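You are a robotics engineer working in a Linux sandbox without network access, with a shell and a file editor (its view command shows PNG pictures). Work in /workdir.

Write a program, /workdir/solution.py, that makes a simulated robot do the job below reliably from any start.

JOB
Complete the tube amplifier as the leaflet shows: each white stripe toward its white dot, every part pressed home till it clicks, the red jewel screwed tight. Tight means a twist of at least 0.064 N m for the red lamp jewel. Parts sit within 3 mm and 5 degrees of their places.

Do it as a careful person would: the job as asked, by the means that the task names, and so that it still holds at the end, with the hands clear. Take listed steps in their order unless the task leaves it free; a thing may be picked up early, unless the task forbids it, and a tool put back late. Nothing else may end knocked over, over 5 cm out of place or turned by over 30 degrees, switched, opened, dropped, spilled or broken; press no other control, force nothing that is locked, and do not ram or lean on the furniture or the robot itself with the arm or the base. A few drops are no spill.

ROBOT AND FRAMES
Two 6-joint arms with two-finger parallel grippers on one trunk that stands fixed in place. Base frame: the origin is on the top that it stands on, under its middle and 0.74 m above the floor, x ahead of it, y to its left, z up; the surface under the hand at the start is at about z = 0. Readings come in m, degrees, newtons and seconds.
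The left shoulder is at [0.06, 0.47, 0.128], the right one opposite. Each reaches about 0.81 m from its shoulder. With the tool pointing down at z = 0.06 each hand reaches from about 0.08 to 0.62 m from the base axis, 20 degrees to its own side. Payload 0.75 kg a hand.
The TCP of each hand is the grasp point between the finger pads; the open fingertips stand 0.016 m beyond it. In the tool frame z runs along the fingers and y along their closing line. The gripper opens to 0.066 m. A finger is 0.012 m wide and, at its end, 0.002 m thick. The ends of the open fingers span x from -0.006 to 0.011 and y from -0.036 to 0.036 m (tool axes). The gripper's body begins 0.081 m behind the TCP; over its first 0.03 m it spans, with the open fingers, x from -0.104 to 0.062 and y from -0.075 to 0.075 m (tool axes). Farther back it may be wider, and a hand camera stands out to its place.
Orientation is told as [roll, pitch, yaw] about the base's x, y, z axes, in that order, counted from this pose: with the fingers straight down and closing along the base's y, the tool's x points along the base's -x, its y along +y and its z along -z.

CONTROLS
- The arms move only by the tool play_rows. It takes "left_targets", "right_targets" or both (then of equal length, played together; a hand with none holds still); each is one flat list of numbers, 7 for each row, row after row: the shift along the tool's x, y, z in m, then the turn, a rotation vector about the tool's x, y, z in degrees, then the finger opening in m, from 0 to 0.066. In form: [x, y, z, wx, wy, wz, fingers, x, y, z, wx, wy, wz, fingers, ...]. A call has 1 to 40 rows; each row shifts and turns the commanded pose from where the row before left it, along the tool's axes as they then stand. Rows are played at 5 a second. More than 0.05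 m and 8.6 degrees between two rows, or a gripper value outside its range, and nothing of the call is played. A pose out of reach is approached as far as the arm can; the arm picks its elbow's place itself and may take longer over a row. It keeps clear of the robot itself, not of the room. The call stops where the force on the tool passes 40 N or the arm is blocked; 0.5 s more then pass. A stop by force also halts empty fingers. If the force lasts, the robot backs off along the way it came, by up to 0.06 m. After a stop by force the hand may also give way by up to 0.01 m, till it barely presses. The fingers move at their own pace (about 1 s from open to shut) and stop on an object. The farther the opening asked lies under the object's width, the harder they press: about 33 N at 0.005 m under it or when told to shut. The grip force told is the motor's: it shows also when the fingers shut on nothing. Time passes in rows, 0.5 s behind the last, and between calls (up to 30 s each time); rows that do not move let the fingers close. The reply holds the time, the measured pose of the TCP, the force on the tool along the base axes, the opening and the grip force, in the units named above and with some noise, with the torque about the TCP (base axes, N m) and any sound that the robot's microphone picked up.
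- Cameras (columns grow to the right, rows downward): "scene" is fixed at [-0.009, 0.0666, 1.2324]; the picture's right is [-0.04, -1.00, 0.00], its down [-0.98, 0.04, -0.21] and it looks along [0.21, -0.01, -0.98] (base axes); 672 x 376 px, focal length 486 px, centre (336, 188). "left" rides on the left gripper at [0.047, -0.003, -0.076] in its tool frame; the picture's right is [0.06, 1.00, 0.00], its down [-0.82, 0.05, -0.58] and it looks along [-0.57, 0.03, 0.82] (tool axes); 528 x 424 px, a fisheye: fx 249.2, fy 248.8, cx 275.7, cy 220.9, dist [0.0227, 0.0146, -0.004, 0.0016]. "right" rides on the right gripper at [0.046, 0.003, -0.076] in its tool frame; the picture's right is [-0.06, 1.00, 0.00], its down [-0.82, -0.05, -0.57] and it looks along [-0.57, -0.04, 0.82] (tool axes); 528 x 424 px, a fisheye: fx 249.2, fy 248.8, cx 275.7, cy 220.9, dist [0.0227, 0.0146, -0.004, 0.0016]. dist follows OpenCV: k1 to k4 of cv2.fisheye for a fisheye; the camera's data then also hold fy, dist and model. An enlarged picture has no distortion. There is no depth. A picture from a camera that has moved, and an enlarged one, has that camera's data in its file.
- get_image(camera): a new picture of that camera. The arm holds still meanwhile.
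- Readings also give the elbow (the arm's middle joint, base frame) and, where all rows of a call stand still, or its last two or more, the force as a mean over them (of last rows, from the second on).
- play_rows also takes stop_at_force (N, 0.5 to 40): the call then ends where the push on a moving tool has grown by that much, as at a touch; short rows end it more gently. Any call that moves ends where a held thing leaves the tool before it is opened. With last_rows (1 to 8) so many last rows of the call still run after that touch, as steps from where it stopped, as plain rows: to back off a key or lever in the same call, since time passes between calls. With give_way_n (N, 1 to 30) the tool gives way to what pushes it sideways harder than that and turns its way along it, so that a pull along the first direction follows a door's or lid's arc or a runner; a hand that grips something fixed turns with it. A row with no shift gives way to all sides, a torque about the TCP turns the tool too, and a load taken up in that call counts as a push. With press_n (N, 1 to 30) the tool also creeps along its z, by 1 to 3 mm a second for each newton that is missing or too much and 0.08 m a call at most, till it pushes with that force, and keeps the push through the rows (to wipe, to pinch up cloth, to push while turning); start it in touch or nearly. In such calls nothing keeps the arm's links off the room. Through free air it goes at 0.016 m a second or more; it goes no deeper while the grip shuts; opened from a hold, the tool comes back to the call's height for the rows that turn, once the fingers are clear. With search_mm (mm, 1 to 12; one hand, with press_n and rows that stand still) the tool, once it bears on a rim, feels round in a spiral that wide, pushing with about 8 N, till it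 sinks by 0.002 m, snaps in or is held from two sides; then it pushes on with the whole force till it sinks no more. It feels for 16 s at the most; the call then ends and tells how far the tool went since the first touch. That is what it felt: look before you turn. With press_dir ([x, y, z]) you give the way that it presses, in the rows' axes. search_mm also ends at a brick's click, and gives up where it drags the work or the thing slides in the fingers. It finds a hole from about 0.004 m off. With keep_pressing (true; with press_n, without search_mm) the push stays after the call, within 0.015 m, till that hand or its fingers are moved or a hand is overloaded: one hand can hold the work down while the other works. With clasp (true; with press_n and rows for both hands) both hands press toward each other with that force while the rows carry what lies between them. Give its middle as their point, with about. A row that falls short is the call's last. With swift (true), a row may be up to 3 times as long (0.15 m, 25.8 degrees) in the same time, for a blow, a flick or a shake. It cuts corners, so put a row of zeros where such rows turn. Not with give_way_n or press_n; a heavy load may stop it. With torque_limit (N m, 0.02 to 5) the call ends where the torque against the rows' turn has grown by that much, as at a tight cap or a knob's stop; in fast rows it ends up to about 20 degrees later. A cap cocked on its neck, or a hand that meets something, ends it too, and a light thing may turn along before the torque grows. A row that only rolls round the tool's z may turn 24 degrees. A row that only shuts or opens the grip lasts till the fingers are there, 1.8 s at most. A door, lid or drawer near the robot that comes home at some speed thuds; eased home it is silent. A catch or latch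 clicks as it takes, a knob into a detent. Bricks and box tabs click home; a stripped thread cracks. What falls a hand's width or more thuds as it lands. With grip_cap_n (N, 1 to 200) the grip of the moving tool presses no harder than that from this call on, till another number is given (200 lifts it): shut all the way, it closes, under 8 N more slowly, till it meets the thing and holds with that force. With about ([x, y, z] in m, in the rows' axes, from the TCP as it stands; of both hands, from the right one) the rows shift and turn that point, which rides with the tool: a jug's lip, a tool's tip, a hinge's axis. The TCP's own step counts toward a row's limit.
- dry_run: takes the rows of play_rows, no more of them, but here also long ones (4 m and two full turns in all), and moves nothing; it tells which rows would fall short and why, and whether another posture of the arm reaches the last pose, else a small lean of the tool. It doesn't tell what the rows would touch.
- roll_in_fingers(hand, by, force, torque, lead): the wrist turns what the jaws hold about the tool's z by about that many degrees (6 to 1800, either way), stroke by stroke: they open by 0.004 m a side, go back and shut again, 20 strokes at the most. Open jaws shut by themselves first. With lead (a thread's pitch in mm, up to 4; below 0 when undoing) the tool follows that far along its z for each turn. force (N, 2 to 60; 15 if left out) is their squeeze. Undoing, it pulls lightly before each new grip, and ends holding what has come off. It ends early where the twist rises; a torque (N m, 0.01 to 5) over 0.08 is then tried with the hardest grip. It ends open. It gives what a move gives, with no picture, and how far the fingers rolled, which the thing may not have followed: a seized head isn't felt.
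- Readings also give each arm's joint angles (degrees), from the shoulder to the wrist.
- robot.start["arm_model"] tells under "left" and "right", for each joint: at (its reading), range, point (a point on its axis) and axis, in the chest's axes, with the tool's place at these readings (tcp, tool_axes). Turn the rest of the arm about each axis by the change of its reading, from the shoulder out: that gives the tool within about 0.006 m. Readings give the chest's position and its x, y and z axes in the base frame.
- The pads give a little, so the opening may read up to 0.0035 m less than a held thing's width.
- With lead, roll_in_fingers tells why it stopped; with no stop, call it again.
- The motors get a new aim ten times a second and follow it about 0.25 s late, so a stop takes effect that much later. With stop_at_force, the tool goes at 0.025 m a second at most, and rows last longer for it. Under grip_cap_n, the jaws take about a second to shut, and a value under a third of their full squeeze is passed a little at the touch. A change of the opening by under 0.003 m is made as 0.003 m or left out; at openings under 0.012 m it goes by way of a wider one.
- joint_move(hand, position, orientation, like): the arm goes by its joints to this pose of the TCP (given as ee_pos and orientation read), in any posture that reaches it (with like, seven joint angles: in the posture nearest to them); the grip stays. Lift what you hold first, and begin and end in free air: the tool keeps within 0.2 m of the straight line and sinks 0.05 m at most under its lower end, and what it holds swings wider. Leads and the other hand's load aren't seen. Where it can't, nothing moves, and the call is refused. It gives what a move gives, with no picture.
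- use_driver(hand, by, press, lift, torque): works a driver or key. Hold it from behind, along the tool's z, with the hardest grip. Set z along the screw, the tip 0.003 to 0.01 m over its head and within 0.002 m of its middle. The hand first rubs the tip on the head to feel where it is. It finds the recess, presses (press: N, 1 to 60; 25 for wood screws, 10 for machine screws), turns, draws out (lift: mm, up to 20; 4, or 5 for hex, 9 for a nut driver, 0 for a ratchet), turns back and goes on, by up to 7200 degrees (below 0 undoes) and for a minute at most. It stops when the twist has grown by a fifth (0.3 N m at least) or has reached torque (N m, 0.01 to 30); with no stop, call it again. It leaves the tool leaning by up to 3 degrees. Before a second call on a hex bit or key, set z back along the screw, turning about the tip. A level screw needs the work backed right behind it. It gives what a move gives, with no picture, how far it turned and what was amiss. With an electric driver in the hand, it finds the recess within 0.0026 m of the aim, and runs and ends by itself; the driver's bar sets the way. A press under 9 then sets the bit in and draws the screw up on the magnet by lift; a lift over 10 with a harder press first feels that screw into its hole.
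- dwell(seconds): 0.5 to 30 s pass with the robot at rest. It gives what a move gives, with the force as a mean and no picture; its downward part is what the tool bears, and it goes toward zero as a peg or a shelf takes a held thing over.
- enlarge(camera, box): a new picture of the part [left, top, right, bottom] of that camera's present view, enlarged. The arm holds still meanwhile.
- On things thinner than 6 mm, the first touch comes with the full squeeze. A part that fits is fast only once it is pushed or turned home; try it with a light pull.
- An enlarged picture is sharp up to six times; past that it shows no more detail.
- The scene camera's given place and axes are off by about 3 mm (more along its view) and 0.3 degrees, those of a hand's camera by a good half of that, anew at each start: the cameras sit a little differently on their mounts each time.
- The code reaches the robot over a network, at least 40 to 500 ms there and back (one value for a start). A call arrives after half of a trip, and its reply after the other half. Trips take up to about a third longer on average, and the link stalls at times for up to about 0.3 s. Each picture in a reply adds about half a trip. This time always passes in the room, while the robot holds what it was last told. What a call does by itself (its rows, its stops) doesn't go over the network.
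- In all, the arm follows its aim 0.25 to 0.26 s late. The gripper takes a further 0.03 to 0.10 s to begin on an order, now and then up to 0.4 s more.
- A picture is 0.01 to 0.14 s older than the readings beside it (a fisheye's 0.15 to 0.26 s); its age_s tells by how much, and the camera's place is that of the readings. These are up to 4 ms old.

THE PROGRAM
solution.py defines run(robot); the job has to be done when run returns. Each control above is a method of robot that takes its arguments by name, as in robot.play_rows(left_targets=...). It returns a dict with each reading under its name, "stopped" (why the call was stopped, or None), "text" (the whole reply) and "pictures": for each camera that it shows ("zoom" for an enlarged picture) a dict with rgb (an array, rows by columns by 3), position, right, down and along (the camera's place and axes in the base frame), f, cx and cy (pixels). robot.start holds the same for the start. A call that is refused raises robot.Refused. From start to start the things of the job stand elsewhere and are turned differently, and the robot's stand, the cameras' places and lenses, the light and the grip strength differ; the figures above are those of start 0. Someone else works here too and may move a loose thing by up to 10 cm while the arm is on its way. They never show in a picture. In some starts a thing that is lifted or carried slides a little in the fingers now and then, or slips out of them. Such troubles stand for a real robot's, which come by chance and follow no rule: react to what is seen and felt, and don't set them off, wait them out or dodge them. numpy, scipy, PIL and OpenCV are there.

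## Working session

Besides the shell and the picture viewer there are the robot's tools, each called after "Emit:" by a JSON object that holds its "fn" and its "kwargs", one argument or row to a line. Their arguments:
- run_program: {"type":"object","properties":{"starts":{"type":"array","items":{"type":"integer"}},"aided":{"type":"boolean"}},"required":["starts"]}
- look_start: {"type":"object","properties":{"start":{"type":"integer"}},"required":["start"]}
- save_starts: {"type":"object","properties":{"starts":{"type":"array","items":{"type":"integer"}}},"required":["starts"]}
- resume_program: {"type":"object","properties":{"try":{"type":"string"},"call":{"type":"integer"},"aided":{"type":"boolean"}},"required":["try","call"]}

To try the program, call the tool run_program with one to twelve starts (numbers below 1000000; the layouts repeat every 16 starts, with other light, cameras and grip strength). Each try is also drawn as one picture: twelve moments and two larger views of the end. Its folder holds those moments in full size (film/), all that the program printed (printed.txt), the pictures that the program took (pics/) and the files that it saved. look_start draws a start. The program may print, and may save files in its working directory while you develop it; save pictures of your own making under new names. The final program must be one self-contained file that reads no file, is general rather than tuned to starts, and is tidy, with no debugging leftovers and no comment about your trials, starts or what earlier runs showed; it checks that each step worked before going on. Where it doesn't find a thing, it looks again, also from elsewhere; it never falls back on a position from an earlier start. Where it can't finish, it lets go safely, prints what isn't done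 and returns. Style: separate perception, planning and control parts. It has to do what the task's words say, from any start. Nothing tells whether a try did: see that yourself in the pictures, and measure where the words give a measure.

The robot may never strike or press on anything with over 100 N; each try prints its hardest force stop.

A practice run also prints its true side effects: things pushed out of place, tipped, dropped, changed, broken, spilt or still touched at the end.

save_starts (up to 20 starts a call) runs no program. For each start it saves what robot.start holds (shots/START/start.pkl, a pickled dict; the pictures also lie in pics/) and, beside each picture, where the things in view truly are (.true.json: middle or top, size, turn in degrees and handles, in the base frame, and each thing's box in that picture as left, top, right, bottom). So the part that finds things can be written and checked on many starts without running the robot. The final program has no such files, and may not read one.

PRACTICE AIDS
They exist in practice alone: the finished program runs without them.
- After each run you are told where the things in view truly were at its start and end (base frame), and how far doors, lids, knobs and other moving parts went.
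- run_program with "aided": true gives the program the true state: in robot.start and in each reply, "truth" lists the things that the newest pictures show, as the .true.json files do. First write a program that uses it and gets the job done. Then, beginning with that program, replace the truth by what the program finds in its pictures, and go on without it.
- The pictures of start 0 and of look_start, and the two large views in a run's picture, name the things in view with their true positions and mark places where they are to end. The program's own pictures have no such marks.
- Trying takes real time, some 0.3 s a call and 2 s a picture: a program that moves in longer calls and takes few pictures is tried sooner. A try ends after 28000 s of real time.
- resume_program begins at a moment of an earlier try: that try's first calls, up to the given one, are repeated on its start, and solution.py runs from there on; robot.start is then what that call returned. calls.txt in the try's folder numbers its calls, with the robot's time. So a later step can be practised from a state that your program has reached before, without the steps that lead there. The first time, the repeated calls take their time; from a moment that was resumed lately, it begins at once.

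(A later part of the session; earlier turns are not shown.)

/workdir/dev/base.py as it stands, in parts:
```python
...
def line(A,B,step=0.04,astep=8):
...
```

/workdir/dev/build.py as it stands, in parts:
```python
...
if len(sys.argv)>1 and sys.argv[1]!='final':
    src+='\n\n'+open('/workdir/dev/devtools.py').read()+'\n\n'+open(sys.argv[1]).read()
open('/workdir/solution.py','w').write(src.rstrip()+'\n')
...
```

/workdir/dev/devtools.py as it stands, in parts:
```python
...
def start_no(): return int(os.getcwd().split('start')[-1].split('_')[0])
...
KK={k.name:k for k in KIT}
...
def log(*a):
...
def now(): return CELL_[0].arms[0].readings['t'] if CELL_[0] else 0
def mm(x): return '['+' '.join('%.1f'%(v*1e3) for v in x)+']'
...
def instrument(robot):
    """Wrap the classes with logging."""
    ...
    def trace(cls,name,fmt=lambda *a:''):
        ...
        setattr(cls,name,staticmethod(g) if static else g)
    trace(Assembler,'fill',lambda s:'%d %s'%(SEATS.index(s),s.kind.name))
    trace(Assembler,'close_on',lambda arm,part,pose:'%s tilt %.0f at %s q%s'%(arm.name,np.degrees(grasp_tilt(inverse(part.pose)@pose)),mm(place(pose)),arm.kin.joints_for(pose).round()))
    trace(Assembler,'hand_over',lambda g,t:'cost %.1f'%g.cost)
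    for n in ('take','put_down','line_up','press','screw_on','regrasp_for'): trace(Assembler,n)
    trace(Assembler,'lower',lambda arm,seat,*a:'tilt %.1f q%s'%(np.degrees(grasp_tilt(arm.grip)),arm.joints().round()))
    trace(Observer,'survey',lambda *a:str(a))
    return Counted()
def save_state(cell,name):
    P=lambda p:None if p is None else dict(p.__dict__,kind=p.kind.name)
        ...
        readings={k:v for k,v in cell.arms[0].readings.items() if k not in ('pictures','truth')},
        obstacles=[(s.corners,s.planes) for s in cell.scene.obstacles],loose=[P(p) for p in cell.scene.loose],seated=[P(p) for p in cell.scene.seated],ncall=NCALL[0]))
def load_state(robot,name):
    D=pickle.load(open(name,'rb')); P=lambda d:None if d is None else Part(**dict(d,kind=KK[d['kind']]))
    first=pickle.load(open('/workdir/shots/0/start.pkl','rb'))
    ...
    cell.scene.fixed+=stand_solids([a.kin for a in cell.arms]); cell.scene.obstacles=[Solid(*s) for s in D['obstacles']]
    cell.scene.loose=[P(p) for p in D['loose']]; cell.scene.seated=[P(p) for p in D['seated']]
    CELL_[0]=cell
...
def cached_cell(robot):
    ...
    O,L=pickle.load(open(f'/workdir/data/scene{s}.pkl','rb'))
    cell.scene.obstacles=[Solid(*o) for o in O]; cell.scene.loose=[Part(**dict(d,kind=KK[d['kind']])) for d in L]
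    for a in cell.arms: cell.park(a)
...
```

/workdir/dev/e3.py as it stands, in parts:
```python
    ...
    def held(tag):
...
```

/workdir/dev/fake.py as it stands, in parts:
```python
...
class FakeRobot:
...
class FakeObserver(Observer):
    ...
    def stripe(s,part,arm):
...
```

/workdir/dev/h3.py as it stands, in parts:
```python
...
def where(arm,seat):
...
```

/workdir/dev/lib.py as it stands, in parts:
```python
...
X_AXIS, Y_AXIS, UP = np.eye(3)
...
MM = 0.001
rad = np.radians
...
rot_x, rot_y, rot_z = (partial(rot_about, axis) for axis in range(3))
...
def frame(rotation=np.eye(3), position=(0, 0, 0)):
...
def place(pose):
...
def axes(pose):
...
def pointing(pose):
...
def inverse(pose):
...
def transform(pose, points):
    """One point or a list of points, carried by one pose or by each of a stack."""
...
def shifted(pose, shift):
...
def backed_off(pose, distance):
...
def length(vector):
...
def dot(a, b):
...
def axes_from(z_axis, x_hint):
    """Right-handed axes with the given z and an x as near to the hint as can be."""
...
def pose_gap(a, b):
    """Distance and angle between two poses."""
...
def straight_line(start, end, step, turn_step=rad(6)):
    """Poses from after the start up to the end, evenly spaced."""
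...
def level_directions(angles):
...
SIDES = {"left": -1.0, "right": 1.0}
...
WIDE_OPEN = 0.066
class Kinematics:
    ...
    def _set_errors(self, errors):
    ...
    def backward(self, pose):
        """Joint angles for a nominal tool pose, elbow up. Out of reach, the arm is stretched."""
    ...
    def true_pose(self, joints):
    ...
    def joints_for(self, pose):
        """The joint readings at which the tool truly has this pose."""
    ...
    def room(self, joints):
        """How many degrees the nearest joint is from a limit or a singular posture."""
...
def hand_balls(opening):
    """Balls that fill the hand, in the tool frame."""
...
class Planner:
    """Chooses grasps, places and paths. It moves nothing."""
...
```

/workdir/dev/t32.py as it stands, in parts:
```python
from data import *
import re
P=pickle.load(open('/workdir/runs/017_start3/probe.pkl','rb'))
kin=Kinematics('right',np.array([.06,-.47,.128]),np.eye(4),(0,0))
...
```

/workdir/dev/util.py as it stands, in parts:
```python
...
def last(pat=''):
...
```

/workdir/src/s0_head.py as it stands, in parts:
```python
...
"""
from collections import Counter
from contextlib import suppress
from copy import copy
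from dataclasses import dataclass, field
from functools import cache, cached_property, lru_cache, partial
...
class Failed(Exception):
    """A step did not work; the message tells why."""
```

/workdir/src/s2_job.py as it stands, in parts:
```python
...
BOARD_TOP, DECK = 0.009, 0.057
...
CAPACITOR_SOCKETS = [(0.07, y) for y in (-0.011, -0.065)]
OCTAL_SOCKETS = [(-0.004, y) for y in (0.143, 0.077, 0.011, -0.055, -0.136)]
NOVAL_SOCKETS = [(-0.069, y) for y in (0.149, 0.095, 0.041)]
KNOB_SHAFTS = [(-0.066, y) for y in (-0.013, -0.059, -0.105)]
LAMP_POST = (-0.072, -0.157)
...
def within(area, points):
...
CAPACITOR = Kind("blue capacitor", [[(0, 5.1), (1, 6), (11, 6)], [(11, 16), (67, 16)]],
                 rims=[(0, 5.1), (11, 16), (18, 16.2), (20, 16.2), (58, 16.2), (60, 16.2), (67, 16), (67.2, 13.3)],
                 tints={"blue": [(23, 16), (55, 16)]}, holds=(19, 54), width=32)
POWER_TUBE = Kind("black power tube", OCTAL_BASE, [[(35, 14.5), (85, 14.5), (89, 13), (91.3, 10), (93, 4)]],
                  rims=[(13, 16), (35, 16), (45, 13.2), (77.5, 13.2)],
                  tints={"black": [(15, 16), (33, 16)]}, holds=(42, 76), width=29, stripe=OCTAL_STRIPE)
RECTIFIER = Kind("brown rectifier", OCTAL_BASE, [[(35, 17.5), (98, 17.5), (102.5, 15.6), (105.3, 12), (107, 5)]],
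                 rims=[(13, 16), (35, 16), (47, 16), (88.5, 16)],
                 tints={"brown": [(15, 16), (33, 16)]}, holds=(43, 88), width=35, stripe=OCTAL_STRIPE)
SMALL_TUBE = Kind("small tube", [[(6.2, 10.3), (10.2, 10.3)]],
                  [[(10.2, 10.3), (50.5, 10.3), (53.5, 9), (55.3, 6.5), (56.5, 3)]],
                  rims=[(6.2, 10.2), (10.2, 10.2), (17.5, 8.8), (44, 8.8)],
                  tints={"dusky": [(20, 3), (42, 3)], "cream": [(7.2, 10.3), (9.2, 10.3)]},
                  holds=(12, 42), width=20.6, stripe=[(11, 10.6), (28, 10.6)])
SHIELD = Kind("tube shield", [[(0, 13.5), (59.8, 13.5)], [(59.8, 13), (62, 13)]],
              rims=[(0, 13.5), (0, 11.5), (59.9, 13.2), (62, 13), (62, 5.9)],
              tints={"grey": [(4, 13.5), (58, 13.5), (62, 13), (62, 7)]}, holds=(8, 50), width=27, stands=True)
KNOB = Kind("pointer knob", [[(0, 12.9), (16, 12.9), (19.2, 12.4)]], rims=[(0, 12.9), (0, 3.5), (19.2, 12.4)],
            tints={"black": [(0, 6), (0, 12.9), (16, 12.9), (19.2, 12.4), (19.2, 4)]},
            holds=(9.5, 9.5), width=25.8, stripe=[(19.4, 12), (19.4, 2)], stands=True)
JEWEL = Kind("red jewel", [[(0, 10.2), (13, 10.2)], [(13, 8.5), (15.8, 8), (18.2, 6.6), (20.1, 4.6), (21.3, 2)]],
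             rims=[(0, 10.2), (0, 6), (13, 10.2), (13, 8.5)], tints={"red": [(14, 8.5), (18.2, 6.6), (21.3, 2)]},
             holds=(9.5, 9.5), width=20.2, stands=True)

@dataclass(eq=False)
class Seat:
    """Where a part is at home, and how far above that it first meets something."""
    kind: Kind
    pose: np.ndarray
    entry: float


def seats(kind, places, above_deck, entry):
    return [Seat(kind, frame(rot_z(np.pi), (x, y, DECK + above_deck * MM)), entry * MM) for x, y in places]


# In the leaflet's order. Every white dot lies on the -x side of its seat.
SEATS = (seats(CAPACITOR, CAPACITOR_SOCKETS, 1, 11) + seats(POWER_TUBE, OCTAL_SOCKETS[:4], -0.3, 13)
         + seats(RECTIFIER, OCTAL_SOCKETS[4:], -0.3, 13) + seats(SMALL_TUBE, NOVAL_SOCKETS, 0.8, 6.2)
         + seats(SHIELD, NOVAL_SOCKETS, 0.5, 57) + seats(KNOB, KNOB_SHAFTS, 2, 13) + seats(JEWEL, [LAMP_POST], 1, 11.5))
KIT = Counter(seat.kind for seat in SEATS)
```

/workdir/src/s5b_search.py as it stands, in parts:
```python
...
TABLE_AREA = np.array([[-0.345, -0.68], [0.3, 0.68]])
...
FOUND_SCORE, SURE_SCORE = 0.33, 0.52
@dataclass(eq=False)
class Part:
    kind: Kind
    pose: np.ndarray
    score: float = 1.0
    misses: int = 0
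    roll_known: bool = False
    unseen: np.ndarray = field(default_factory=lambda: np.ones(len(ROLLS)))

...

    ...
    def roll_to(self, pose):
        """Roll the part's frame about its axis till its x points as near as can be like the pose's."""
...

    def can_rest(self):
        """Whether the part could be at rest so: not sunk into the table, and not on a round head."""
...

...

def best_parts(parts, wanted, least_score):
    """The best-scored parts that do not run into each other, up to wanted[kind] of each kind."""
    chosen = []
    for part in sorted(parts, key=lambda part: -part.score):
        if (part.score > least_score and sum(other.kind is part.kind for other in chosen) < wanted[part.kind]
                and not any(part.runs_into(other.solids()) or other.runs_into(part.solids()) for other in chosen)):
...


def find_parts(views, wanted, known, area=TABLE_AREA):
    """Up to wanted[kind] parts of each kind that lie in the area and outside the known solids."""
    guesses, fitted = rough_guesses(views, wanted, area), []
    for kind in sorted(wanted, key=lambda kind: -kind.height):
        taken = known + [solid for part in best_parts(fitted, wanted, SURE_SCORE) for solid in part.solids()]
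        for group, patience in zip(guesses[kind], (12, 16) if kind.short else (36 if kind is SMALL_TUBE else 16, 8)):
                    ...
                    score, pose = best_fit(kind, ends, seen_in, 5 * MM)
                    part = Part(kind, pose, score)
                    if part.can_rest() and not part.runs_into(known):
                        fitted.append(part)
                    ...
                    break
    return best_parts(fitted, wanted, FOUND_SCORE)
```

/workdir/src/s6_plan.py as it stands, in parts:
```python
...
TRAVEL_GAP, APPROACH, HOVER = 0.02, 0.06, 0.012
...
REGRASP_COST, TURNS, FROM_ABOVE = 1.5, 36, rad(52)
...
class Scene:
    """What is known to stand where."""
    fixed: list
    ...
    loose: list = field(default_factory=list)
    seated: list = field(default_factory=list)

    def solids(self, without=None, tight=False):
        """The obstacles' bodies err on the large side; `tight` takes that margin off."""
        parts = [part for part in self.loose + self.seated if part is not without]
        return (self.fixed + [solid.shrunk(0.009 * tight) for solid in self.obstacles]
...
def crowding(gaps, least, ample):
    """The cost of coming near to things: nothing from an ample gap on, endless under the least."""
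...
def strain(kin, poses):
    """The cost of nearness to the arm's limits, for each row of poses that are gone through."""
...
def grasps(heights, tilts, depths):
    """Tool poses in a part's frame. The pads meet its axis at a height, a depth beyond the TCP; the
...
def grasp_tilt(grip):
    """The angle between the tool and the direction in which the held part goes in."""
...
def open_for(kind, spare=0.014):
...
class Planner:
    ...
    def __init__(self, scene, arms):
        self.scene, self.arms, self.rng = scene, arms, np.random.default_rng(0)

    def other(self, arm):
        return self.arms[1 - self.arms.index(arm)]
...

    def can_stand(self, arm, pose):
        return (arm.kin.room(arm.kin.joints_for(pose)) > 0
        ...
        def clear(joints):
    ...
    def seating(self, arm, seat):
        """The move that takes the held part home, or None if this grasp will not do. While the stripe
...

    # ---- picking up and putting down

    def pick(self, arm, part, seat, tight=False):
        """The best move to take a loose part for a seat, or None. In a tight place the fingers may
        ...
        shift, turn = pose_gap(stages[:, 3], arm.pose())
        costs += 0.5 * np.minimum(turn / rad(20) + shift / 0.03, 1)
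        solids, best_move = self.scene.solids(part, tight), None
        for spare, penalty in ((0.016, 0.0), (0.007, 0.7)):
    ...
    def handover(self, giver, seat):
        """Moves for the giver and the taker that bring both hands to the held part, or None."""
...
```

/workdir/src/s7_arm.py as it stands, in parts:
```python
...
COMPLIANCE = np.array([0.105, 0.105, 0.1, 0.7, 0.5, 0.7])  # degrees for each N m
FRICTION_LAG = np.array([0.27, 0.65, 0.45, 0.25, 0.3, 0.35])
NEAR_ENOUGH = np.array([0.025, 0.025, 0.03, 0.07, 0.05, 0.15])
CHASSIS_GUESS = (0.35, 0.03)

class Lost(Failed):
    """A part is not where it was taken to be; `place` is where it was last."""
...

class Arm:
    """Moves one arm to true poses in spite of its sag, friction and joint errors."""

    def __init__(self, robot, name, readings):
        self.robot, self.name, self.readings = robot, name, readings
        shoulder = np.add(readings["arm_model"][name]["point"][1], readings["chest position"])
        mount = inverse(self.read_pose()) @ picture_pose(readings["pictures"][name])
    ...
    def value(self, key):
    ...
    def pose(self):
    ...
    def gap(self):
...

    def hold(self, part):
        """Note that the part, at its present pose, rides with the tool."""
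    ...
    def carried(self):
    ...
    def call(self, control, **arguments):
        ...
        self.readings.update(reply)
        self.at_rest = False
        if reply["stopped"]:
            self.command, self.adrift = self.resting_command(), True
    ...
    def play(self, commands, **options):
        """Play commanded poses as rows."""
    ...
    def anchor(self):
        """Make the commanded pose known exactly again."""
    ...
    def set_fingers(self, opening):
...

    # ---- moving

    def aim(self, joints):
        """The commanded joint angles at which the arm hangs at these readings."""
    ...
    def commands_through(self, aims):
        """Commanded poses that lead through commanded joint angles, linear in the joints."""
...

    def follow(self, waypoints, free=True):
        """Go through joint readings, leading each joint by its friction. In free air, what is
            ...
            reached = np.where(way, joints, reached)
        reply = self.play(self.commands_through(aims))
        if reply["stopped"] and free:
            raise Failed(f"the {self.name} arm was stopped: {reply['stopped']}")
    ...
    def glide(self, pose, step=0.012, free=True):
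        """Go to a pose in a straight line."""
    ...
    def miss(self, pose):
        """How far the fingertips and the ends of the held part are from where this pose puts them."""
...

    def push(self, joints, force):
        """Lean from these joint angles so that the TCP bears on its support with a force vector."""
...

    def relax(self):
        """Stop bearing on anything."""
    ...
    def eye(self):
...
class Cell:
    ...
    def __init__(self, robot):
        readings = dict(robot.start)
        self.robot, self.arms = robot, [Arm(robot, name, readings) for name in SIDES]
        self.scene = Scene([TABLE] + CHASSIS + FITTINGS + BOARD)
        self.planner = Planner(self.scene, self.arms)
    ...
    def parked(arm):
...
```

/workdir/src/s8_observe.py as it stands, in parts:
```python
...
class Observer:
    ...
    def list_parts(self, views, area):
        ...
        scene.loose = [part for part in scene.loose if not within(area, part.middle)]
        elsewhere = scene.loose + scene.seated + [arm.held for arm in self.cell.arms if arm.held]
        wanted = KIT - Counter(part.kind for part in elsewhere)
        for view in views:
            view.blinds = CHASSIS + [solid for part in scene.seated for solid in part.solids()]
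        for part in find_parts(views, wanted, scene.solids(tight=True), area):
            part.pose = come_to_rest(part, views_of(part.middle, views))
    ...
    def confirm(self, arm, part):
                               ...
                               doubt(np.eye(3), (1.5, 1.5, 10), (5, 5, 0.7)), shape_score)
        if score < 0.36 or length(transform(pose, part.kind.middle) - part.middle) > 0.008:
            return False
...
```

```bash
cd /workdir; cp -r src src_ctx4
python3 - <<'E'
import re
def sub(f,a,b,n=1):
    s=open(f).read(); assert s.count(a)>=1,(f,a); open(f,'w').write(s.replace(a,b) if n==0 else s.replace(a,b,n))
s=open('src/s2_job.py').read()
i=s.index('@dataclass(eq=False)\nclass Seat')
s=s[:i]+'''@dataclass(eq=False)
class Seat:
    """Where a part is at home. On its way down it passes `ledges`: pairs of the height over home at
    which it may be caught and the height from which it is surely past. It is felt in with `touch`
    newtons, up to `play` to the side."""
    name: str
    kind: Kind
    pose: np.ndarray
    ledges: np.ndarray
    touch: float
    play: float

    @property
    def entry(self):
        return self.ledges[0, 0]


def seats(kind, places, above_deck, ledges, touch, play=2.0):
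    """Seats from sizes in millimetres. Every white dot lies on the -x side of its seat."""
    return [Seat(f"{kind.name} {number}" if len(places) > 1 else kind.name, kind,
                 frame(rot_z(np.pi), (x, y, DECK + above_deck * MM)), np.array(ledges) * MM, touch, play * MM)
            for number, (x, y) in enumerate(places, 1)]


# In the leaflet's order.
SEATS = (seats(CAPACITOR, CAPACITOR_SOCKETS, 0.8, [(11.2, 8.5)], touch=9)
         + seats(POWER_TUBE, OCTAL_SOCKETS[:4], -0.7, [(13.4, 8.7)], touch=6)
         + seats(RECTIFIER, OCTAL_SOCKETS[4:], -0.7, [(13.4, 8.7)], touch=6)
         + seats(SMALL_TUBE, NOVAL_SOCKETS, 1.7, [(6.8, 3.6)], touch=5)
         + seats(SHIELD, NOVAL_SOCKETS, 0.0, [(58, 49), (7, 4)], touch=4, play=0.7)
         + seats(KNOB, KNOB_SHAFTS, -0.5, [(15.5, 9.5)], touch=7)
         + seats(JEWEL, [LAMP_POST], 0.0, [(12.5, 6)], touch=4))
KIT = Counter(seat.kind for seat in SEATS)
JEWEL_TWIST = 0.064


'''
open('src/s2_job.py','w').write(s)

# ---- arm
f='src/s7_arm.py'
sub(f,'''    def __init__(self, robot, name, readings):
        self.robot, self.name, self.readings = robot, name, readings
''','''    def __init__(self, robot, name, readings, heard):
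        self.robot, self.name, self.readings, self.heard = robot, name, readings, heard
''')
sub(f,'''        self.at_rest = False
        if reply["stopped"]:''','''        self.heard.update(sounds_in(reply))
        self.at_rest = False
        if reply["stopped"]:''')
sub(f,'''class Arm:
''','''def sounds_in(reply):
    lines = [line for line in reply["text"].splitlines() if line.startswith("heard")]
    return re.findall(r"snap|pop|crack", " ".join(lines))


class Arm:
''')
sub(f,'''    def follow(self, waypoints, free=True):''','''    def follow(self, waypoints, free=True, **options):''')
sub(f,'''        reply = self.play(self.commands_through(aims))
''','''        reply = self.play(self.commands_through(aims), **options)
''')
s=open(f).read()
i=s.index('    def push(self, joints, force):'); j=s.index('    def relax(self):')
s=s[:i]+'''    def height_over(self, pose):
        return place(self.pose())[2] - place(pose)[2]

    def bear_down(self, pose, force):
        """Stay straight over a pose and lean downward with about this force."""
        joints = self.kin.joints_for(shifted(pose, UP * self.height_over(pose)))
        levers = place(self.kin.true_pose(joints + 0.01 * np.eye(6))) - place(self.kin.true_pose(joints))
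        lead = -LEAN_GAIN * COMPLIANCE * force * levers[:, 2] / rad(0.01)
        aim = self.aim(joints) + lead + np.clip(lead, -FRICTION_LAG, FRICTION_LAG)
        return self.play(self.commands_through(np.linspace(self.kin.backward(self.command), aim, 3)[1:]))

'''+s[j:]
s=s.replace('CHASSIS_GUESS = (0.35, 0.03)','LEAN_GAIN, CHASSIS_GUESS = 2.3, (0.35, 0.03)')
s=s.replace('''        readings = dict(robot.start)
        self.robot, self.arms = robot, [Arm(robot, name, readings) for name in SIDES]
''','''        readings, self.heard = dict(robot.start), Counter()
        self.robot, self.arms = robot, [Arm(robot, name, readings, self.heard) for name in SIDES]
''')
s=s.replace('''    # ---- moving

''','''    def limit_grip(self, force):
        self.play([self.command], grip_cap_n=force)

    # ---- moving

''',1)
open(f,'w').write(s)
sub('src/s0_head.py','from collections import Counter','import re\nfrom collections import Counter')
sub('src/s0_head.py','from dataclasses import dataclass, field','from dataclasses import dataclass, field, replace')

# ---- planner
f='src/s6_plan.py'
sub(f,'''    """What is known to stand where."""''','''    """What is known to stand where. `letdowns` are sightings of parts that could not be picked up."""''')
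sub(f,'''    seated: list = field(default_factory=list)
''','''    seated: dict = field(default_factory=dict)
    letdowns: list = field(default_factory=list)

    def parts(self):
        return self.loose + list(self.seated.values())
''')
sub(f,'''for part in self.loose + self.seated if part is not without]''','''for part in self.parts() if part is not without]''')
sub(f,'''        self.scene, self.arms, self.rng = scene, arms, np.random.default_rng(0)
''','''        self.scene, self.arms, self.rng = scene, arms, np.random.default_rng(0)
        self.failed_moves = []
''')
sub(f,'''        costs += 0.5 * np.minimum(turn / rad(20) + shift / 0.03, 1)
''','''        costs += 0.5 * np.minimum(turn / rad(20) + shift / 0.03, 1) + self.bad_memories(arm, poses)
''')
sub(f,'''    def can_stand(self, arm, pose):''','''    def bad_memories(self, arm, poses):
        """The cost of being like a move that has failed."""
        gaps = [pose_gap(poses, move.pose) for move in self.failed_moves if move.arm is arm]
        return sum(3 * np.exp(-(shift / 0.03) ** 2 - (turn / rad(30)) ** 2) for shift, turn in gaps)

    def can_stand(self, arm, pose):''')
sub(f,'''    # ---- picking up and putting down
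''','''    def stroke(self, seat):
        """An arm and the tool poses with which it turns a seated part clockwise, as far as there is room."""
        tilts = rad(np.arange(-24, 25, 4))
        poses = seat.pose @ grasps(seat.kind.holds[:1] + 2.5 * MM, tilts, [10 * MM])[0]
        solids, balls = self.scene.solids(self.scene.seated[seat]), hand_balls(open_for(seat.kind, 0.01))
        options = []
        for arm in self.arms:
            costs = strain(arm.kin, poses[:, None]) + crowding(self.gaps(arm, poses[:, None], balls, solids), 0.001, 0.008)
            costs = costs.reshape(-1, TURNS) + (tilts[:, None] / rad(20)) ** 2
            for count in (9, 7, 5):
                worst = ndimage.maximum_filter1d(costs, count, mode="wrap") + 9 / count
                row, middle = np.unravel_index(np.argmin(worst), worst.shape)
                turns = (middle + count // 2 - np.arange(count)) % TURNS
                options.append((worst[row, middle], arm, poses[row * TURNS + turns]))
        cost, arm, poses = min(options, key=lambda option: option[0])
        return (arm, poses) if np.isfinite(cost) else None

    # ---- picking up and putting down
''')

# ---- search
f='src/s5b_search.py'
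sub(f,'''    misses: int = 0
''','''    lift: float = 0.02
''')
sub(f,'''    def can_rest(self):''','''    def count_in(self, parts):
        """How many of the parts are of this one's kind and at its place."""
        return sum(other.kind is self.kind and length(other.middle - self.middle) < 0.012 for other in parts)

    def can_rest(self):''')
sub(f,'''class Part:
    kind: Kind''','''class Part:
    """A part with its pose. It comes free when raised by `lift`; `unseen` rates each side for the stripe."""
    kind: Kind''')
sub(f,'''def best_parts(parts, wanted, least_score):''','''def best_parts(parts, wanted, least_score, doubted):''')
sub(f,'''    for part in sorted(parts, key=lambda part: -part.score):
        if (part.score''','''    for part in sorted(parts, key=lambda part: -part.score * 0.6 ** part.count_in(doubted)):
        if (part.score''')
sub(f,'''def find_parts(views, wanted, known, area=TABLE_AREA):
    """Up to wanted[kind] parts of each kind that lie in the area and outside the known solids."""''','''def find_parts(views, wanted, known, area=TABLE_AREA, doubted=()):
    """Up to wanted[kind] parts of each kind that lie in the area and outside the known solids. What
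    matches a doubted sighting comes last."""''')
sub(f,'''best_parts(fitted, wanted, SURE_SCORE) for''','''best_parts(fitted, wanted, SURE_SCORE, doubted) for''')
sub(f,'''    return best_parts(fitted, wanted, FOUND_SCORE)''','''    return best_parts(fitted, wanted, FOUND_SCORE, doubted)''')
sub(f,'''                    part = Part(kind, pose, score)
''','''                    part = Part(kind, pose, score * (1 if len(seen_in) > 1 else 0.8))
''')

# ---- observer
f='src/s8_observe.py'
sub(f,'''        elsewhere = scene.loose + scene.seated + [arm''','''        elsewhere = scene.parts() + [arm''')
sub(f,'''for part in scene.seated for solid''','''for part in scene.seated.values() for solid''')
sub(f,'''scene.solids(tight=True), area):''','''scene.solids(tight=True), area, scene.letdowns):''')
sub(f,'''        if score < 0.36 or length(''','''        least = 0.36 - 0.03 * min(part.count_in(self.scene.letdowns), 3)
        if score < least or length(''')
E
cat > src/s9_steps.py <<'E'
# ======================================================================================
# Control: the steps of the assembly
# ======================================================================================

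ATTEMPTS, PECKS, GOOD_SEATING, POOR_SEATING = 14, 10, 3.0, 5.0
PRESS_FORCES = (12, 16, 20, 24, 27, 30, 33)
STROKES, SCREWING_GRIP, FULL_GRIP = 36, 12, 200


class Assembler:
    """Takes the parts home one by one, and checks each step."""

    def __init__(self, cell, observer):
        self.cell, self.observer, self.scene, self.planner = cell, observer, cell.scene, cell.planner
        self.done, self.lost_at, self.surveys = set(), None, 0

    def left_to_do(self):
        return [seat for seat in SEATS if seat not in self.done]

    def holder(self):
        return next((arm for arm in self.cell.arms if arm.held), None)

    def assemble(self):
        """Fill the seats in their order, starting over where a step fails."""
        attempts = Counter()
        while self.left_to_do():
            seat = self.left_to_do()[0]
            attempts[seat] += 1
            if attempts[seat] > ATTEMPTS:
                raise Failed(f"{seat.name}: given up after {ATTEMPTS} attempts")
            try:
                self.fill(seat)
            except (Failed, self.cell.robot.Refused) as error:
                print(f"{seat.name}: {error}")
                if isinstance(error, Lost):
                    self.lost_at = error.place

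    def fill(self, seat):
        if self.lost_at is not None:
            area, self.lost_at = area_round(self.lost_at, 0.14), None
            self.observer.survey(area)
        if self.holder() and self.holder().held.kind is not seat.kind:
            self.put_down(self.holder())
        if seat not in self.scene.seated:
            self.insert(self.regrasp_for(self.holder() or self.take(seat), seat), seat)
        if seat.kind is JEWEL:
            self.screw_tight(seat)
        self.done.add(seat)

    def clear_hands(self):
        """Set down what is still held, and take both arms away from the work."""
        for arm in self.cell.arms:
            for _ in range(3):
                with suppress(Failed, self.cell.robot.Refused):
                    if arm.held:
                        self.put_down(arm)
                    self.cell.park(arm)

    # ---- picking up

    def choose(self, seat):
        """The loose part that is best to take for the seat, and the move to take it."""
        parts = [part for part in self.scene.loose if part.kind is seat.kind]
        for tight in (False, True):
            moves = [(self.planner.pick(arm, part, seat, tight), part) for part in parts for arm in self.cell.arms]
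            rated = [(move.cost + 3 * part.count_in(self.scene.letdowns) - 10 * min(part.score, SURE_SCORE), move, part)
                     for move, part in moves if move]
            if rated:
                return min(rated, key=lambda item: item[0])[1:]
        self.surveys += 1
        self.observer.survey(swing=(12, -12, 6, -6)[self.surveys % 4])
        raise Failed(f"no {seat.kind.name} was seen where a hand can take it")

    def take(self, seat):
        """Pick up a loose part for the seat and return the arm that holds it."""
        move, part = self.choose(seat)
        try:
            move = self.approach(move, part, seat)
            self.close_on(move.arm, part, move.pose)
        except Failed:
            self.scene.letdowns.append(copy(part))
            self.planner.failed_moves.append(move)
            raise
        self.scene.loose.remove(part)
        self.lift(move.arm, part.lift)
        if part.lift < APPROACH:
            move.arm.glide(backed_off(move.pose, APPROACH))
        return move.arm

    def approach(self, move, part, seat):
        """Go to a loose part and look at it from close by. Returns the move as it then should be."""
        arm = move.arm
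        for _ in range(2):
            self.cell.make_way(arm, move.pose, backed_off(move.pose, APPROACH))
            arm.set_fingers(move.opening)
            self.cell.travel(arm, backed_off(move.pose, APPROACH))
            if not self.observer.confirm(arm, part):
                raise Lost(f"the {part.kind.name} is not where it was seen", part.middle)
            move = self.planner.pick(arm, part, seat) or self.planner.pick(arm, part, seat, tight=True) or move
            shift, turn = pose_gap(backed_off(move.pose, APPROACH), arm.pose())
            if shift < 0.02 and turn < rad(16):
                break
        else:
            self.cell.travel(arm, backed_off(move.pose, APPROACH))
        arm.set_fingers(move.opening)
        return move

    @staticmethod
    def close_on(arm, part, pose):
        """Slide the open fingers round a part and shut them."""
        arm.glide(backed_off(pose, 0.035))
        arm.settle(backed_off(pose, 0.035), 1.5 * MM, 2)
        arm.glide(backed_off(pose, 0.003), 0.008, free=False)
        if arm.miss(backed_off(pose, 0.003)) < 4 * MM:
            arm.glide(pose, free=False)
        opening = arm.opening
        if arm.miss(pose) < 4 * MM:
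            arm.set_fingers(0.0)
            if arm.grips(part.kind):
                arm.hold(part)
                arm.grip = centred_in_fingers(part.kind, arm.grip)
                return
        arm.set_fingers(opening)
        arm.glide(backed_off(pose, APPROACH))
        raise Lost(f"the fingers did not get round the {part.kind.name}", part.middle)

    def lift(self, arm, height):
        """Raise the held part straight up. What sticks is let go, so that nothing is dragged along."""
        goal = shifted(arm.pose(), UP * height)
        for extra in (0.0, 0.012):
            arm.glide(shifted(goal, UP * extra), 0.007, free=False)
            if arm.height_over(goal) > -0.007:
                return
        arm.relax()
        self.scene.loose.append(self.let_go(arm, open_for(arm.held.kind, 0.01), APPROACH))
        raise Failed("the part does not come free")

    # ---- changing the grasp

    def regrasp_for(self, arm, seat):
        """Pass the part on or set it down till a hand holds it so that it can go home."""
        for _ in range(5):
            move = self.planner.seating(arm, seat)
            if move and move.cost < GOOD_SEATING:
                return arm
            moves = self.planner.handover(arm, seat)
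            if move and move.cost < (moves[0].cost if moves else POOR_SEATING):
                return arm
            if moves:
                arm = self.hand_over(*moves)
            else:
                self.put_down(arm)
                arm = self.take(seat)
        raise Failed(f"no way was found to hold the {seat.kind.name} for its seat")

    def hand_over(self, give, take):
        """Pass the held part to the other hand. Returns the arm that then holds it."""
        giver, taker = give.arm, take.arm
        grasp = inverse(give.pose @ giver.grip) @ take.pose
        self.cell.make_way(giver, give.pose)
        self.cell.travel(giver, give.pose)
        taker.set_fingers(take.opening)
        before = giver.carried().pose
        self.cell.travel(taker, backed_off(before @ grasp, APPROACH))
        seen = self.observer.measure_held(giver)
        if pointing(seen) @ pointing(before) < 0.9:
            return giver
        unrolled = frame(axes_from(pointing(seen), axes(before)[:, 0]), place(seen))
        try:
            self.close_on(taker, replace(giver.held, pose=seen), unrolled @ grasp)
        except Lost as error:
            raise Failed(error) from error
        self.let_go(giver, open_for(giver.held.kind), APPROACH)
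        self.observer.measure_held(taker)
        return taker

    def put_down(self, arm):
        move = self.planner.put_down(arm)
        if move is None:
            raise Failed(f"there is no free place for the {arm.held.kind.name}")
        self.cell.make_way(arm, move.pose)
        self.cell.travel(arm, shifted(move.pose, 0.03 * UP))
        arm.glide(shifted(move.pose, -0.001 * UP), 0.006, free=False)
        self.scene.loose.append(replace(arm.carried(), lift=Part.lift))
        self.let_go(arm, move.opening, APPROACH)

    @staticmethod
    def let_go(arm, opening, distance):
        part, arm.held = arm.carried(), None
        arm.set_fingers(opening)
        arm.glide(backed_off(arm.pose(), distance), 0.008, free=False)
        return part

    # ---- seating

    def watch(self, arm):
        """Bring the other hand's camera to where it sees the part at this arm's fingers."""
        spotter = self.cell.other(arm)
        view = self.planner.watch(spotter, arm)
        if view is None:
            raise Failed("the other hand cannot get a view of the seat")
        spotter.set_fingers(WIDE_OPEN)
        self.cell.travel(spotter, view.pose)

    def line_up(self, arm, seat):
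        """Hold the part over its seat, upright and with the stripe toward the dot. Tells whether the
        grasp allows that."""
        part, watched = arm.held, False
        for look in range(8):
            move = self.planner.seating(arm, seat)
            if move is None:
                return False
            arm.carried().roll_to(arm.pose() @ inverse(move.pose) @ seat.pose)
            arm.hold(part)
            hover = shifted(move.pose, UP * (seat.entry + HOVER))
            if arm.miss(hover) > 0.01:
                if not watched:
                    self.cell.make_way(arm, hover)
                self.cell.travel(arm, hover)
            arm.settle(hover, 1.5 * MM, 2)
            if not watched or self.cell.parked(self.cell.other(arm)):
                self.watch(arm)
                watched = True
            before = arm.grip
            self.observer.measure_held(arm, CLEAR_STRIPE - 0.03 * max(0, look - 3))
            shift, turn = pose_gap(before, arm.grip)
            if (part.roll_known or part.kind.stripe is None) and shift < 4 * MM and turn < rad(12):
                return True
        raise Failed(f"the stripe of the {part.kind.name} was not found")

    def insert(self, arm, seat):
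        """Take the held part home and let go of it. If it does not go in, it is drawn out again."""
        if not self.line_up(arm, seat):
            arm = self.regrasp_for(arm, seat)
            if not self.line_up(arm, seat):
                raise Failed(f"the {seat.kind.name} cannot go home in this grasp")
        home = seat.pose @ inverse(arm.grip)
        self.cell.heard.clear()
        try:
            for ledge in seat.ledges:
                home = self.feel_in(arm, seat, home, *ledge)
            if seat.kind is not JEWEL:
                self.press(arm, home)
        except Failed:
            self.back_out(arm, seat, home)
            raise
        self.scene.seated[seat] = self.let_go(arm, open_for(seat.kind, 0.01), 0.045)
        self.check(arm, seat)

    def clicks(self):
        """By how many the parts that clicked home outnumber those that popped out."""
        return self.cell.heard["snap"] - self.cell.heard["pop"]

    def feel_in(self, arm, seat, home, caught, past):
        """Peck gently at a ledge till the part is past it. Returns the tool's pose for home as felt."""
        for peck in range(PECKS):
            aim = shifted(home, seat.play * np.sqrt(max(peck - 2, 0) / (PECKS - 3)) * level_directions(2.4 * peck))
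            arm.glide(shifted(aim, UP * (caught + 0.003)), 0.005, free=False)
            height = np.inf
            while arm.height_over(aim) < height - 0.5 * MM and self.clicks() >= 0:
                height = arm.height_over(aim)
                arm.bear_down(aim, seat.touch)
                if arm.height_over(aim) < past and self.clicks() >= 0:
                    return aim
            if self.clicks() < 0:
                break
        raise Failed(f"the {seat.kind.name} did not go into its seat")

    def press(self, arm, home):
        """Push down harder and harder till the part clicks."""
        for force in PRESS_FORCES:
            reply = arm.bear_down(home, force)
            if self.clicks() > 0 or reply["stopped"] or arm.height_over(home) < -0.005:
                break
        arm.relax()
        if self.clicks() <= 0:
            arm.held.roll_known = False
            raise Failed(f"the {arm.held.kind.name} did not click")

    def back_out(self, arm, seat, home):
        """Draw the part out of its seat. A tube that it has pried loose must be seated anew."""
        if arm.held:
            self.lift(arm, seat.entry + HOVER - arm.height_over(home))
        if self.clicks() < 0 and seat.kind is SHIELD:
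            self.unseat(min(self.scene.seated, key=lambda other: pose_gap(other.pose, seat.pose)[0]))

    def unseat(self, seat):
        """Count the seat's part as a loose one again."""
        self.scene.loose.append(replace(self.scene.seated.pop(seat), score=1.0, lift=seat.entry + HOVER))
        self.done.discard(seat)

    def check(self, arm, seat):
        """See that the part that was just let go stands in its seat, with its stripe toward the dot."""
        part = self.scene.seated[seat]
        for _ in range(2):
            score = self.observer.measure_at_rest(part, arm)
            if part.kind.stripe is None:
                part.roll_to(seat.pose)
            shift, turn = pose_gap(part.pose, seat.pose)
            if score > 0.25 and shift < (6 if seat.kind is JEWEL else 3) * MM and turn < rad(6 if seat.kind is JEWEL else 4):
                return
        self.unseat(seat)
        raise Failed(f"the {part.kind.name} does not sit right")

    # ---- screwing

    def screw_tight(self, seat):
        """Turn the jewel stroke by stroke till it is down and stands up to the twist twice running."""
        plan = self.planner.stroke(seat)
        if plan is None:
            raise Failed("there is no room to turn the jewel")
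        (arm, poses), opening = plan, open_for(seat.kind, 0.01)
        self.cell.make_way(arm, *poses)
        arm.set_fingers(opening)
        self.cell.travel(arm, backed_off(poses[0], 0.03))
        arm.limit_grip(SCREWING_GRIP)
        try:
            stalls = 0
            for _ in range(STROKES):
                stalls = stalls + 1 if self.stroke(arm, seat, poses, opening) else 0
                if stalls == 2:
                    break
        finally:
            arm.set_fingers(opening)
            arm.limit_grip(FULL_GRIP)
            arm.glide(backed_off(arm.pose(), 0.045), 0.008, free=False)
        jewel = self.scene.seated[seat]
        self.observer.measure_at_rest(jewel, arm)
        if stalls < 2 or place(jewel.pose)[2] > place(seat.pose)[2] + 1.5 * MM:
            raise Failed("the jewel is not tight yet")

    @staticmethod
    def stroke(arm, seat, poses, opening):
        """Grip, turn and let go. Tells whether the twist stopped the turn at its very start."""
        if arm.adrift:
            arm.anchor()
        arm.glide(poses[0], 0.008, free=False)
        arm.settle(poses[0], 1.5 * MM, 2)
        arm.set_fingers(0.0)
        if not arm.grips(seat.kind):
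            raise Failed(f"the fingers did not get round the {seat.kind.name}")
        reply = arm.follow(arm.kin.joints_for(poses[1:]), free=False, torque_limit=1.3 * JEWEL_TWIST)
        turn = pose_gap(poses[0], arm.pose())[1]
        arm.set_fingers(opening)
        return bool(reply["stopped"]) and turn < rad(12)


def run(robot):
    cell = Cell(robot)
    observer = Observer(cell)
    assembler = Assembler(cell, observer)
    try:
        for arm in cell.arms:
            observer.calibrate(arm)
        observer.first_survey()
        assembler.assemble()
    except (Failed, robot.Refused) as error:
        print(error)
    assembler.clear_hands()
    missing = [seat.name for seat in assembler.left_to_do()]
    print("Not done: " + ", ".join(missing) if missing else "The amplifier is complete.")
E
python3 - <<'E'
def sub(f,a,b,n=1):
    s=open(f).read(); assert s.count(a)>=1,(f,a); open(f,'w').write(s.replace(a,b) if n==0 else s.replace(a,b,n))
sub('src/s7_arm.py','''    def hold(self, part):''','''    def grips(self, kind):
        return -4.5 * MM < self.gap() - kind.width < 3.5 * MM

    def hold(self, part):''')
f='dev/devtools.py'
sub(f,"lambda s:'%d %s'%(SEATS.index(s),s.kind.name))","lambda s:'%d %s'%(SEATS.index(s),s.name))")
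sub(f,"""('take','put_down','line_up','press','screw_on','regrasp_for')""","""('take','put_down','line_up','press','screw_tight','regrasp_for','back_out','unseat','check','clear_hands')""")
sub(f,"""trace(Assembler,'lower',lambda arm,seat,*a:'tilt %.1f q%s'%(np.degrees(grasp_tilt(arm.grip)),arm.joints().round()))""",
"""trace(Assembler,'feel_in',lambda arm,seat,*a:'tilt %.1f q%s'%(np.degrees(grasp_tilt(arm.grip)),arm.joints().round()))
    trace(Assembler,'stroke',lambda arm,seat,poses,o:'%s n%d tilt %.0f'%(arm.name,len(poses),np.degrees(np.arccos(-poses[0][2,2]))))
    trace(Observer,'calibrate'); trace(Observer,'first_survey')
    bd=Arm.bear_down
    def bear(self,pose,force):
        r=bd(self,pose,force); log('  BEAR',force,self.held.kind.name if self.held else None,mm(place(self.pose())-place(pose)),self.value('force'),dict(self.heard)); return r
    Arm.bear_down=bear
    lp=Observer.list_parts
    def list_parts(self,views,area):
        c=time.process_time(); lp(self,views,area); log('LISTED cpu %.0f views %d'%(time.process_time()-c,len(views)),'; '.join('%s %.2f %s'%(p.kind.name.split()[-1][:4]+p.kind.name[0],p.score,mm(p.middle)) for p in self.scene.loose if within(area,p.middle)))
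    Observer.list_parts=list_parts
    ci=Cell.__init__
    def cell_init(self,r): ci(self,r); CELL_[0]=self
    Cell.__init__=cell_init
    fl=Assembler.fill
    def fill(self,seat):
        os.makedirs('st',exist_ok=True); save_state(self.cell,'st/%d'%NCALL[0]); return fl(self,seat)
    Assembler.fill=fill""")
sub(f,"seated=[P(p) for p in cell.scene.seated]","seated={SEATS.index(s):P(p) for s,p in cell.scene.seated.items()}")
sub(f,"cell.scene.seated=[P(p) for p in D['seated']]","cell.scene.seated={SEATS[i]:P(p) for i,p in dict(D['seated']).items()}")
sub(f,"P=lambda d:None if d is None else Part(**dict(d,kind=KK[d['kind']]))","P=lambda d:None if d is None else mkpart(d)")
sub(f,"[Part(**dict(d,kind=KK[d['kind']])) for d in L]","[mkpart(d) for d in L]")
sub(f,"def save_state(","def mkpart(d): return Part(**{k:v for k,v in dict(d,kind=KK[d['kind']]).items() if k!='misses'})\ndef save_state(")
E
cat dev/build.py; cat dev/fake.py | head -60; grep -ho "gap [0-9.]*/[0-9]*" runs/01[4-8]*/log.txt | sed 's/.*\///' | sort | uniq -c
```

```text
import glob,sys,os
src=''.join(open(f).read() for f in sorted(glob.glob('/workdir/src/s*.py')))
if len(sys.argv)>1 and sys.argv[1]!='final':
    src+='\n\n'+open('/workdir/dev/devtools.py').read()+'\n\n'+open(sys.argv[1]).read()
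open('/workdir/solution.py','w').write(src.rstrip()+'\n')
open('/workdir/dev/lib.py','w').write(''.join(open(f).read() for f in sorted(glob.glob('/workdir/src/s*.py')))+'\n\n'+open('/workdir/dev/devtools.py').read())
compile(src,'solution.py','exec')
from data import *
import lib
KK={k.name:k for k in KIT}
class FakeRobot:
    class Refused(Exception): pass
    def __init__(s,start): s.start=pickle.load(open(f'/workdir/shots/{start}/start.pkl','rb')); s.t=0; s.calls=0; s.state=dict(s.start)
    def bind(s,cell):
        s.arms={a.name:a for a in cell.arms}; s.cmd={a.name:a.command for a in cell.arms}
    def reply(s,n,gap=None):
        a=s.arms[n]; c=a.kin.backward(s.cmd[n]); q=c.copy()
        for _ in range(4): q=c+COMPLIANCE*a.kin.gravity_torques(q)
        old=a.joints(); q=np.clip(old,q-FRICTION_LAG,q+FRICTION_LAG)
        T=a.kin.forward(q); s.calls+=1
        r={n+'_ee_pos':place(T),n+'_orientation':Rotation.from_matrix(axes(T)@TOOL_DOWN).as_euler('xyz',degrees=True),n+'_joint angles':np.insert(q,2,0),'stopped':None,'text':'heard: snap'}
        if gap is not None: r[n+'_finger_gap']=gap if gap>0 else s.width-0.001; r[n+'_finger_force']=0 if gap>0 else 33
        return r
    def play_rows(s,**k):
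        n='left' if 'left_targets' in k else 'right'; R=np.reshape(k[n+'_targets'],(-1,7)); assert len(R)<=40
        for r in R:
            assert length(r[:3])<=0.05 and length(r[3:6])<=8.6,r
            s.cmd[n]=s.cmd[n]@frame(rot(rad(r[3:6])),r[:3])
        s.t+=0.2*len(R)+0.8
        return s.reply(n,R[-1,6])
    def joint_move(s,hand,position,orientation,like):
        s.cmd[hand]=frame(Rotation.from_euler('xyz',orientation,degrees=True).as_matrix()@TOOL_DOWN,position); return s.reply(hand)
class FakeObserver(Observer):
    rng=np.random.default_rng(1)
    def confirm(s,arm,part):
        if part.kind is KNOB and pointing(part.pose)[2]>0.5: s.stripe(part,arm)
        return True
    def stripe(s,part,arm):
        if part.kind.stripe is None or part.roll_known: return
        if s.rng.random()<0.5 or part.kind is KNOB: part.roll_to(part.pose@frame(rot_z(s.rng.uniform(0,6.28)))); part.roll_known=True
    def measure_held(s,arm,helper=None,clarity=0):
        part=arm.carried(); s.stripe(part,arm); arm.hold(part)
    def measure_at_rest(s,part,arms): return 1
def fake_cell(start):
    robot=FakeRobot(start); cell=Cell(robot); robot.bind(cell)
    cal=pickle.load(open(f'/workdir/dev/kin/{start}.pkl','rb'))
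    for a in cell.arms:
        e,sg,m=cal[a.name]; a.kin.mount=m; a.kin._set_errors(e)
    cell.scene.fixed+=stand_solids([a.kin for a in cell.arms])
    cell.scene.obstacles=find_obstacles(np.load(f'/workdir/data/votes{start}.npy'),cell.scene.fixed)
    parts=[Part(KK[n],p,sc) for n,p,sc in pickle.load(open(f'/workdir/data/found{start}.pkl','rb'))]
    known=cell.scene.solids(tight=True)
    cell.scene.loose=best_parts([p for p in parts if not p.runs_into(known)],KIT,0.33)
    for p in cell.scene.loose:
        p.pose=come_to_rest(p,[])
        if p.kind is KNOB and pointing(p.pose)[2]>0.5: FakeObserver(cell).stripe(p,None)
    for a in cell.arms: cell.park(a)
    return robot,cell
def why(cell,arm,q):
    out=[]
    names={id(TABLE):'table'}; names.update({id(s):'chassis' for s in CHASSIS}); names.update({id(s):'fit' for s in FITTINGS+BOARD})
    S=[(names.get(id(s),'fixed%s'%np.round(s.high,2)),s) for s in cell.scene.fixed+cell.scene.obstacles]+[(p.kind.name,s) for p in cell.scene.loose+cell.scene.seated for s in p.solids()]+[('other%d'%i,s) for i,s in enumerate(cell.other(arm).solids())]
    for n,s in S:
        g=gap_to_solids(transform(arm.kin.true_pose(q[None]),arm.balls()[:,:3]),arm.balls()[:,3],[s])[0]; g2=arm_gaps(arm.kin,q[None],arm.balls(),[s])[0]
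        if g2<0.02 and g2<arm_gaps(arm.kin,q[None],arm.balls(),[])[0]: out.append('%s %.0f/%.0f'%(n,g*1e3,g2*1e3))
    return 'q%s p%s self %.0f %s'%(q.round(),place(arm.kin.true_pose(q)).round(3),1e3*arm_gaps(arm.kin,q[None],arm.balls(),[])[0],out)
_path=Planner.path
    617 0
     29 10
      1 2
     34 32
    517 33
     33 34
      3 9
```

```bash
cd /workdir; cat > dev/h4.py <<'E'
_run=run
def jewel_test(robot):
    cell=cached_cell(robot); A=Assembler(cell,Observer(cell))
    ps=Planner.stroke
    def stroke(self,seat):
        real=dict(self.scene.seated)
        for s in SEATS[:-1]: self.scene.seated[s]=Part(s.kind,s.pose)
        r=ps(self,seat); self.scene.seated.clear(); self.scene.seated.update(real); return r
    Planner.stroke=stroke
    A.done=set(SEATS[:-1]); globals()['ATTEMPTS']=3
    try: A.assemble()
    except Failed as e: print(e); return
    save_state(cell,'tight%d'%NCALL[0])
    seat=SEATS[-1]; arm,poses=cell.planner.stroke(seat); opening=open_for(JEWEL,0.01)
    for cap in (12,16,20,26,33):
        if arm.adrift: arm.anchor()
        arm.glide(poses[0],0.008,free=False); arm.settle(poses[0],1*MM,3)
        arm.limit_grip(cap); arm.set_fingers(0.0); arm.call('dwell',seconds=1.0)
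        for p in straight_line(poses[0],poses[3],1,rad(3)):
            arm.follow(arm.kin.joints_for(p)[None],free=False); arm.call('dwell',seconds=0.6)
            log('ESC',cap,'turn %.1f'%np.degrees(pose_gap(poses[0],arm.pose())[1]),arm.value('ft_torque'),arm.value('finger_force'),arm.gap(),dict(cell.heard))
        arm.set_fingers(opening)
        if cell.heard['crack']: break
    arm.glide(backed_off(arm.pose(),0.05),free=False)
    A.observer.measure_at_rest(cell.scene.seated[seat],arm)
def run(robot):
    robot=instrument(robot)
    if start_no()<16: jewel_test(robot)
    else: _run(robot)
    log('END t',now(),'calls',NCALL[0],'cpu',time.process_time())
E
python3 dev/build.py dev/h4.py; cd dev; cat > t30.py <<'E'
from data import *
import fake
for s in (0,3,6,7,9,12):
    robot=fake.FakeRobot(s); cell=Cell(robot)
    cal=pickle.load(open(f'/workdir/dev/kin/{s}.pkl','rb'))
    for a in cell.arms:
        e,sg,m=cal[a.name]; a.kin.mount=m; a.kin._set_errors(e)
    for x in SEATS: cell.scene.seated[x]=Part(x.kind,x.pose)
    t=time.time(); arm,P=cell.planner.stroke(SEATS[-1])
    g=cell.planner.gaps(arm,P[:,None],hand_balls(0.03),cell.scene.solids(cell.scene.seated[SEATS[-1]]))
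    print(s,arm.name,len(P),'tilt',np.degrees(np.arccos(-P[0][2,2])).round(),mm(place(P[0])),mm(g),arm.kin.joints_for(P[[0,-1]]).round(),time.time()-t)
    print('   tip',mm(transform(P[0],[0.003,0,0.016])))
E
python3 t30.py
```

```text
0 left 9 tilt 8.0 [-71.0 -155.8 79.3] [5.2 5.2 5.2 5.2 5.2 5.2 5.2 5.2 5.2] [[ 68.  46.  48.  -6.  92. 117.]
 [ 68.  37.  64.  -4.  74.  37.]] 0.17396998405456543
   tip [-71.5 -156.4 63.1]
3 right 9 tilt 8.0 [-71.0 -155.8 79.3] [5.2 5.2 5.2 5.2 5.2 5.2 5.2 5.2 5.2] [[ 48.  -4. 124.   2.  52.  -3.]
 [ 53.  -0. 120.  -8.  60.  86.]] 0.12276554107666016
   tip [-71.5 -156.4 63.1]
6 right 9 tilt 8.0 [-71.0 -155.8 79.3] [5.2 5.2 5.2 5.2 5.2 5.2 5.2 5.2 5.2] [[ 57.   9. 108.   3.  55.  10.]
 [ 60.  13. 102.  -5.  66.  96.]] 0.14221525192260742
   tip [-71.5 -156.4 63.1]
7 left 9 tilt 8.0 [-71.5 -155.5 79.3] [5.2 5.2 5.2 5.2 5.2 5.2 5.2 5.2 5.2] [[ 69.  49.  41.  -8.  98. 138.]
 [ 69.  39.  59. -10.  80.  60.]] 0.12281990051269531
   tip [-71.7 -156.2 63.1]
9 right 9 tilt 8.0 [-71.0 -155.8 79.3] [5.2 5.2 5.2 5.2 5.2 5.2 5.2 5.2 5.2] [[ 57.  10. 106.   2.  57.  11.]
 [ 60.  14. 100.  -6.  68.  97.]] 0.1418619155883789
   tip [-71.5 -156.4 63.1]
12 right 9 tilt 8.0 [-71.0 -155.8 79.3] [5.2 5.2 5.2 5.2 5.2 5.2 5.2 5.2 5.2] [[ 60.  10. 107.  -5.  54.  11.]
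 [ 63.  14. 101. -12.  65.  98.]] 0.12011170387268066
   tip [-71.5 -156.4 63.1]
```

```bash
cd /workdir; python3 - <<'E'
f='src/s6_plan.py'; s=open(f).read()
s=s.replace("""+ (tilts[:, None] / rad(20)) ** 2
""","""+ (tilts[:, None] / rad(20)) ** 2 + 3 * pose_gap(arm.pose(), seat.pose)[0]
""")
open(f,'w').write(s)
E
python3 dev/build.py dev/h4.py
```

```text
(no output)
```

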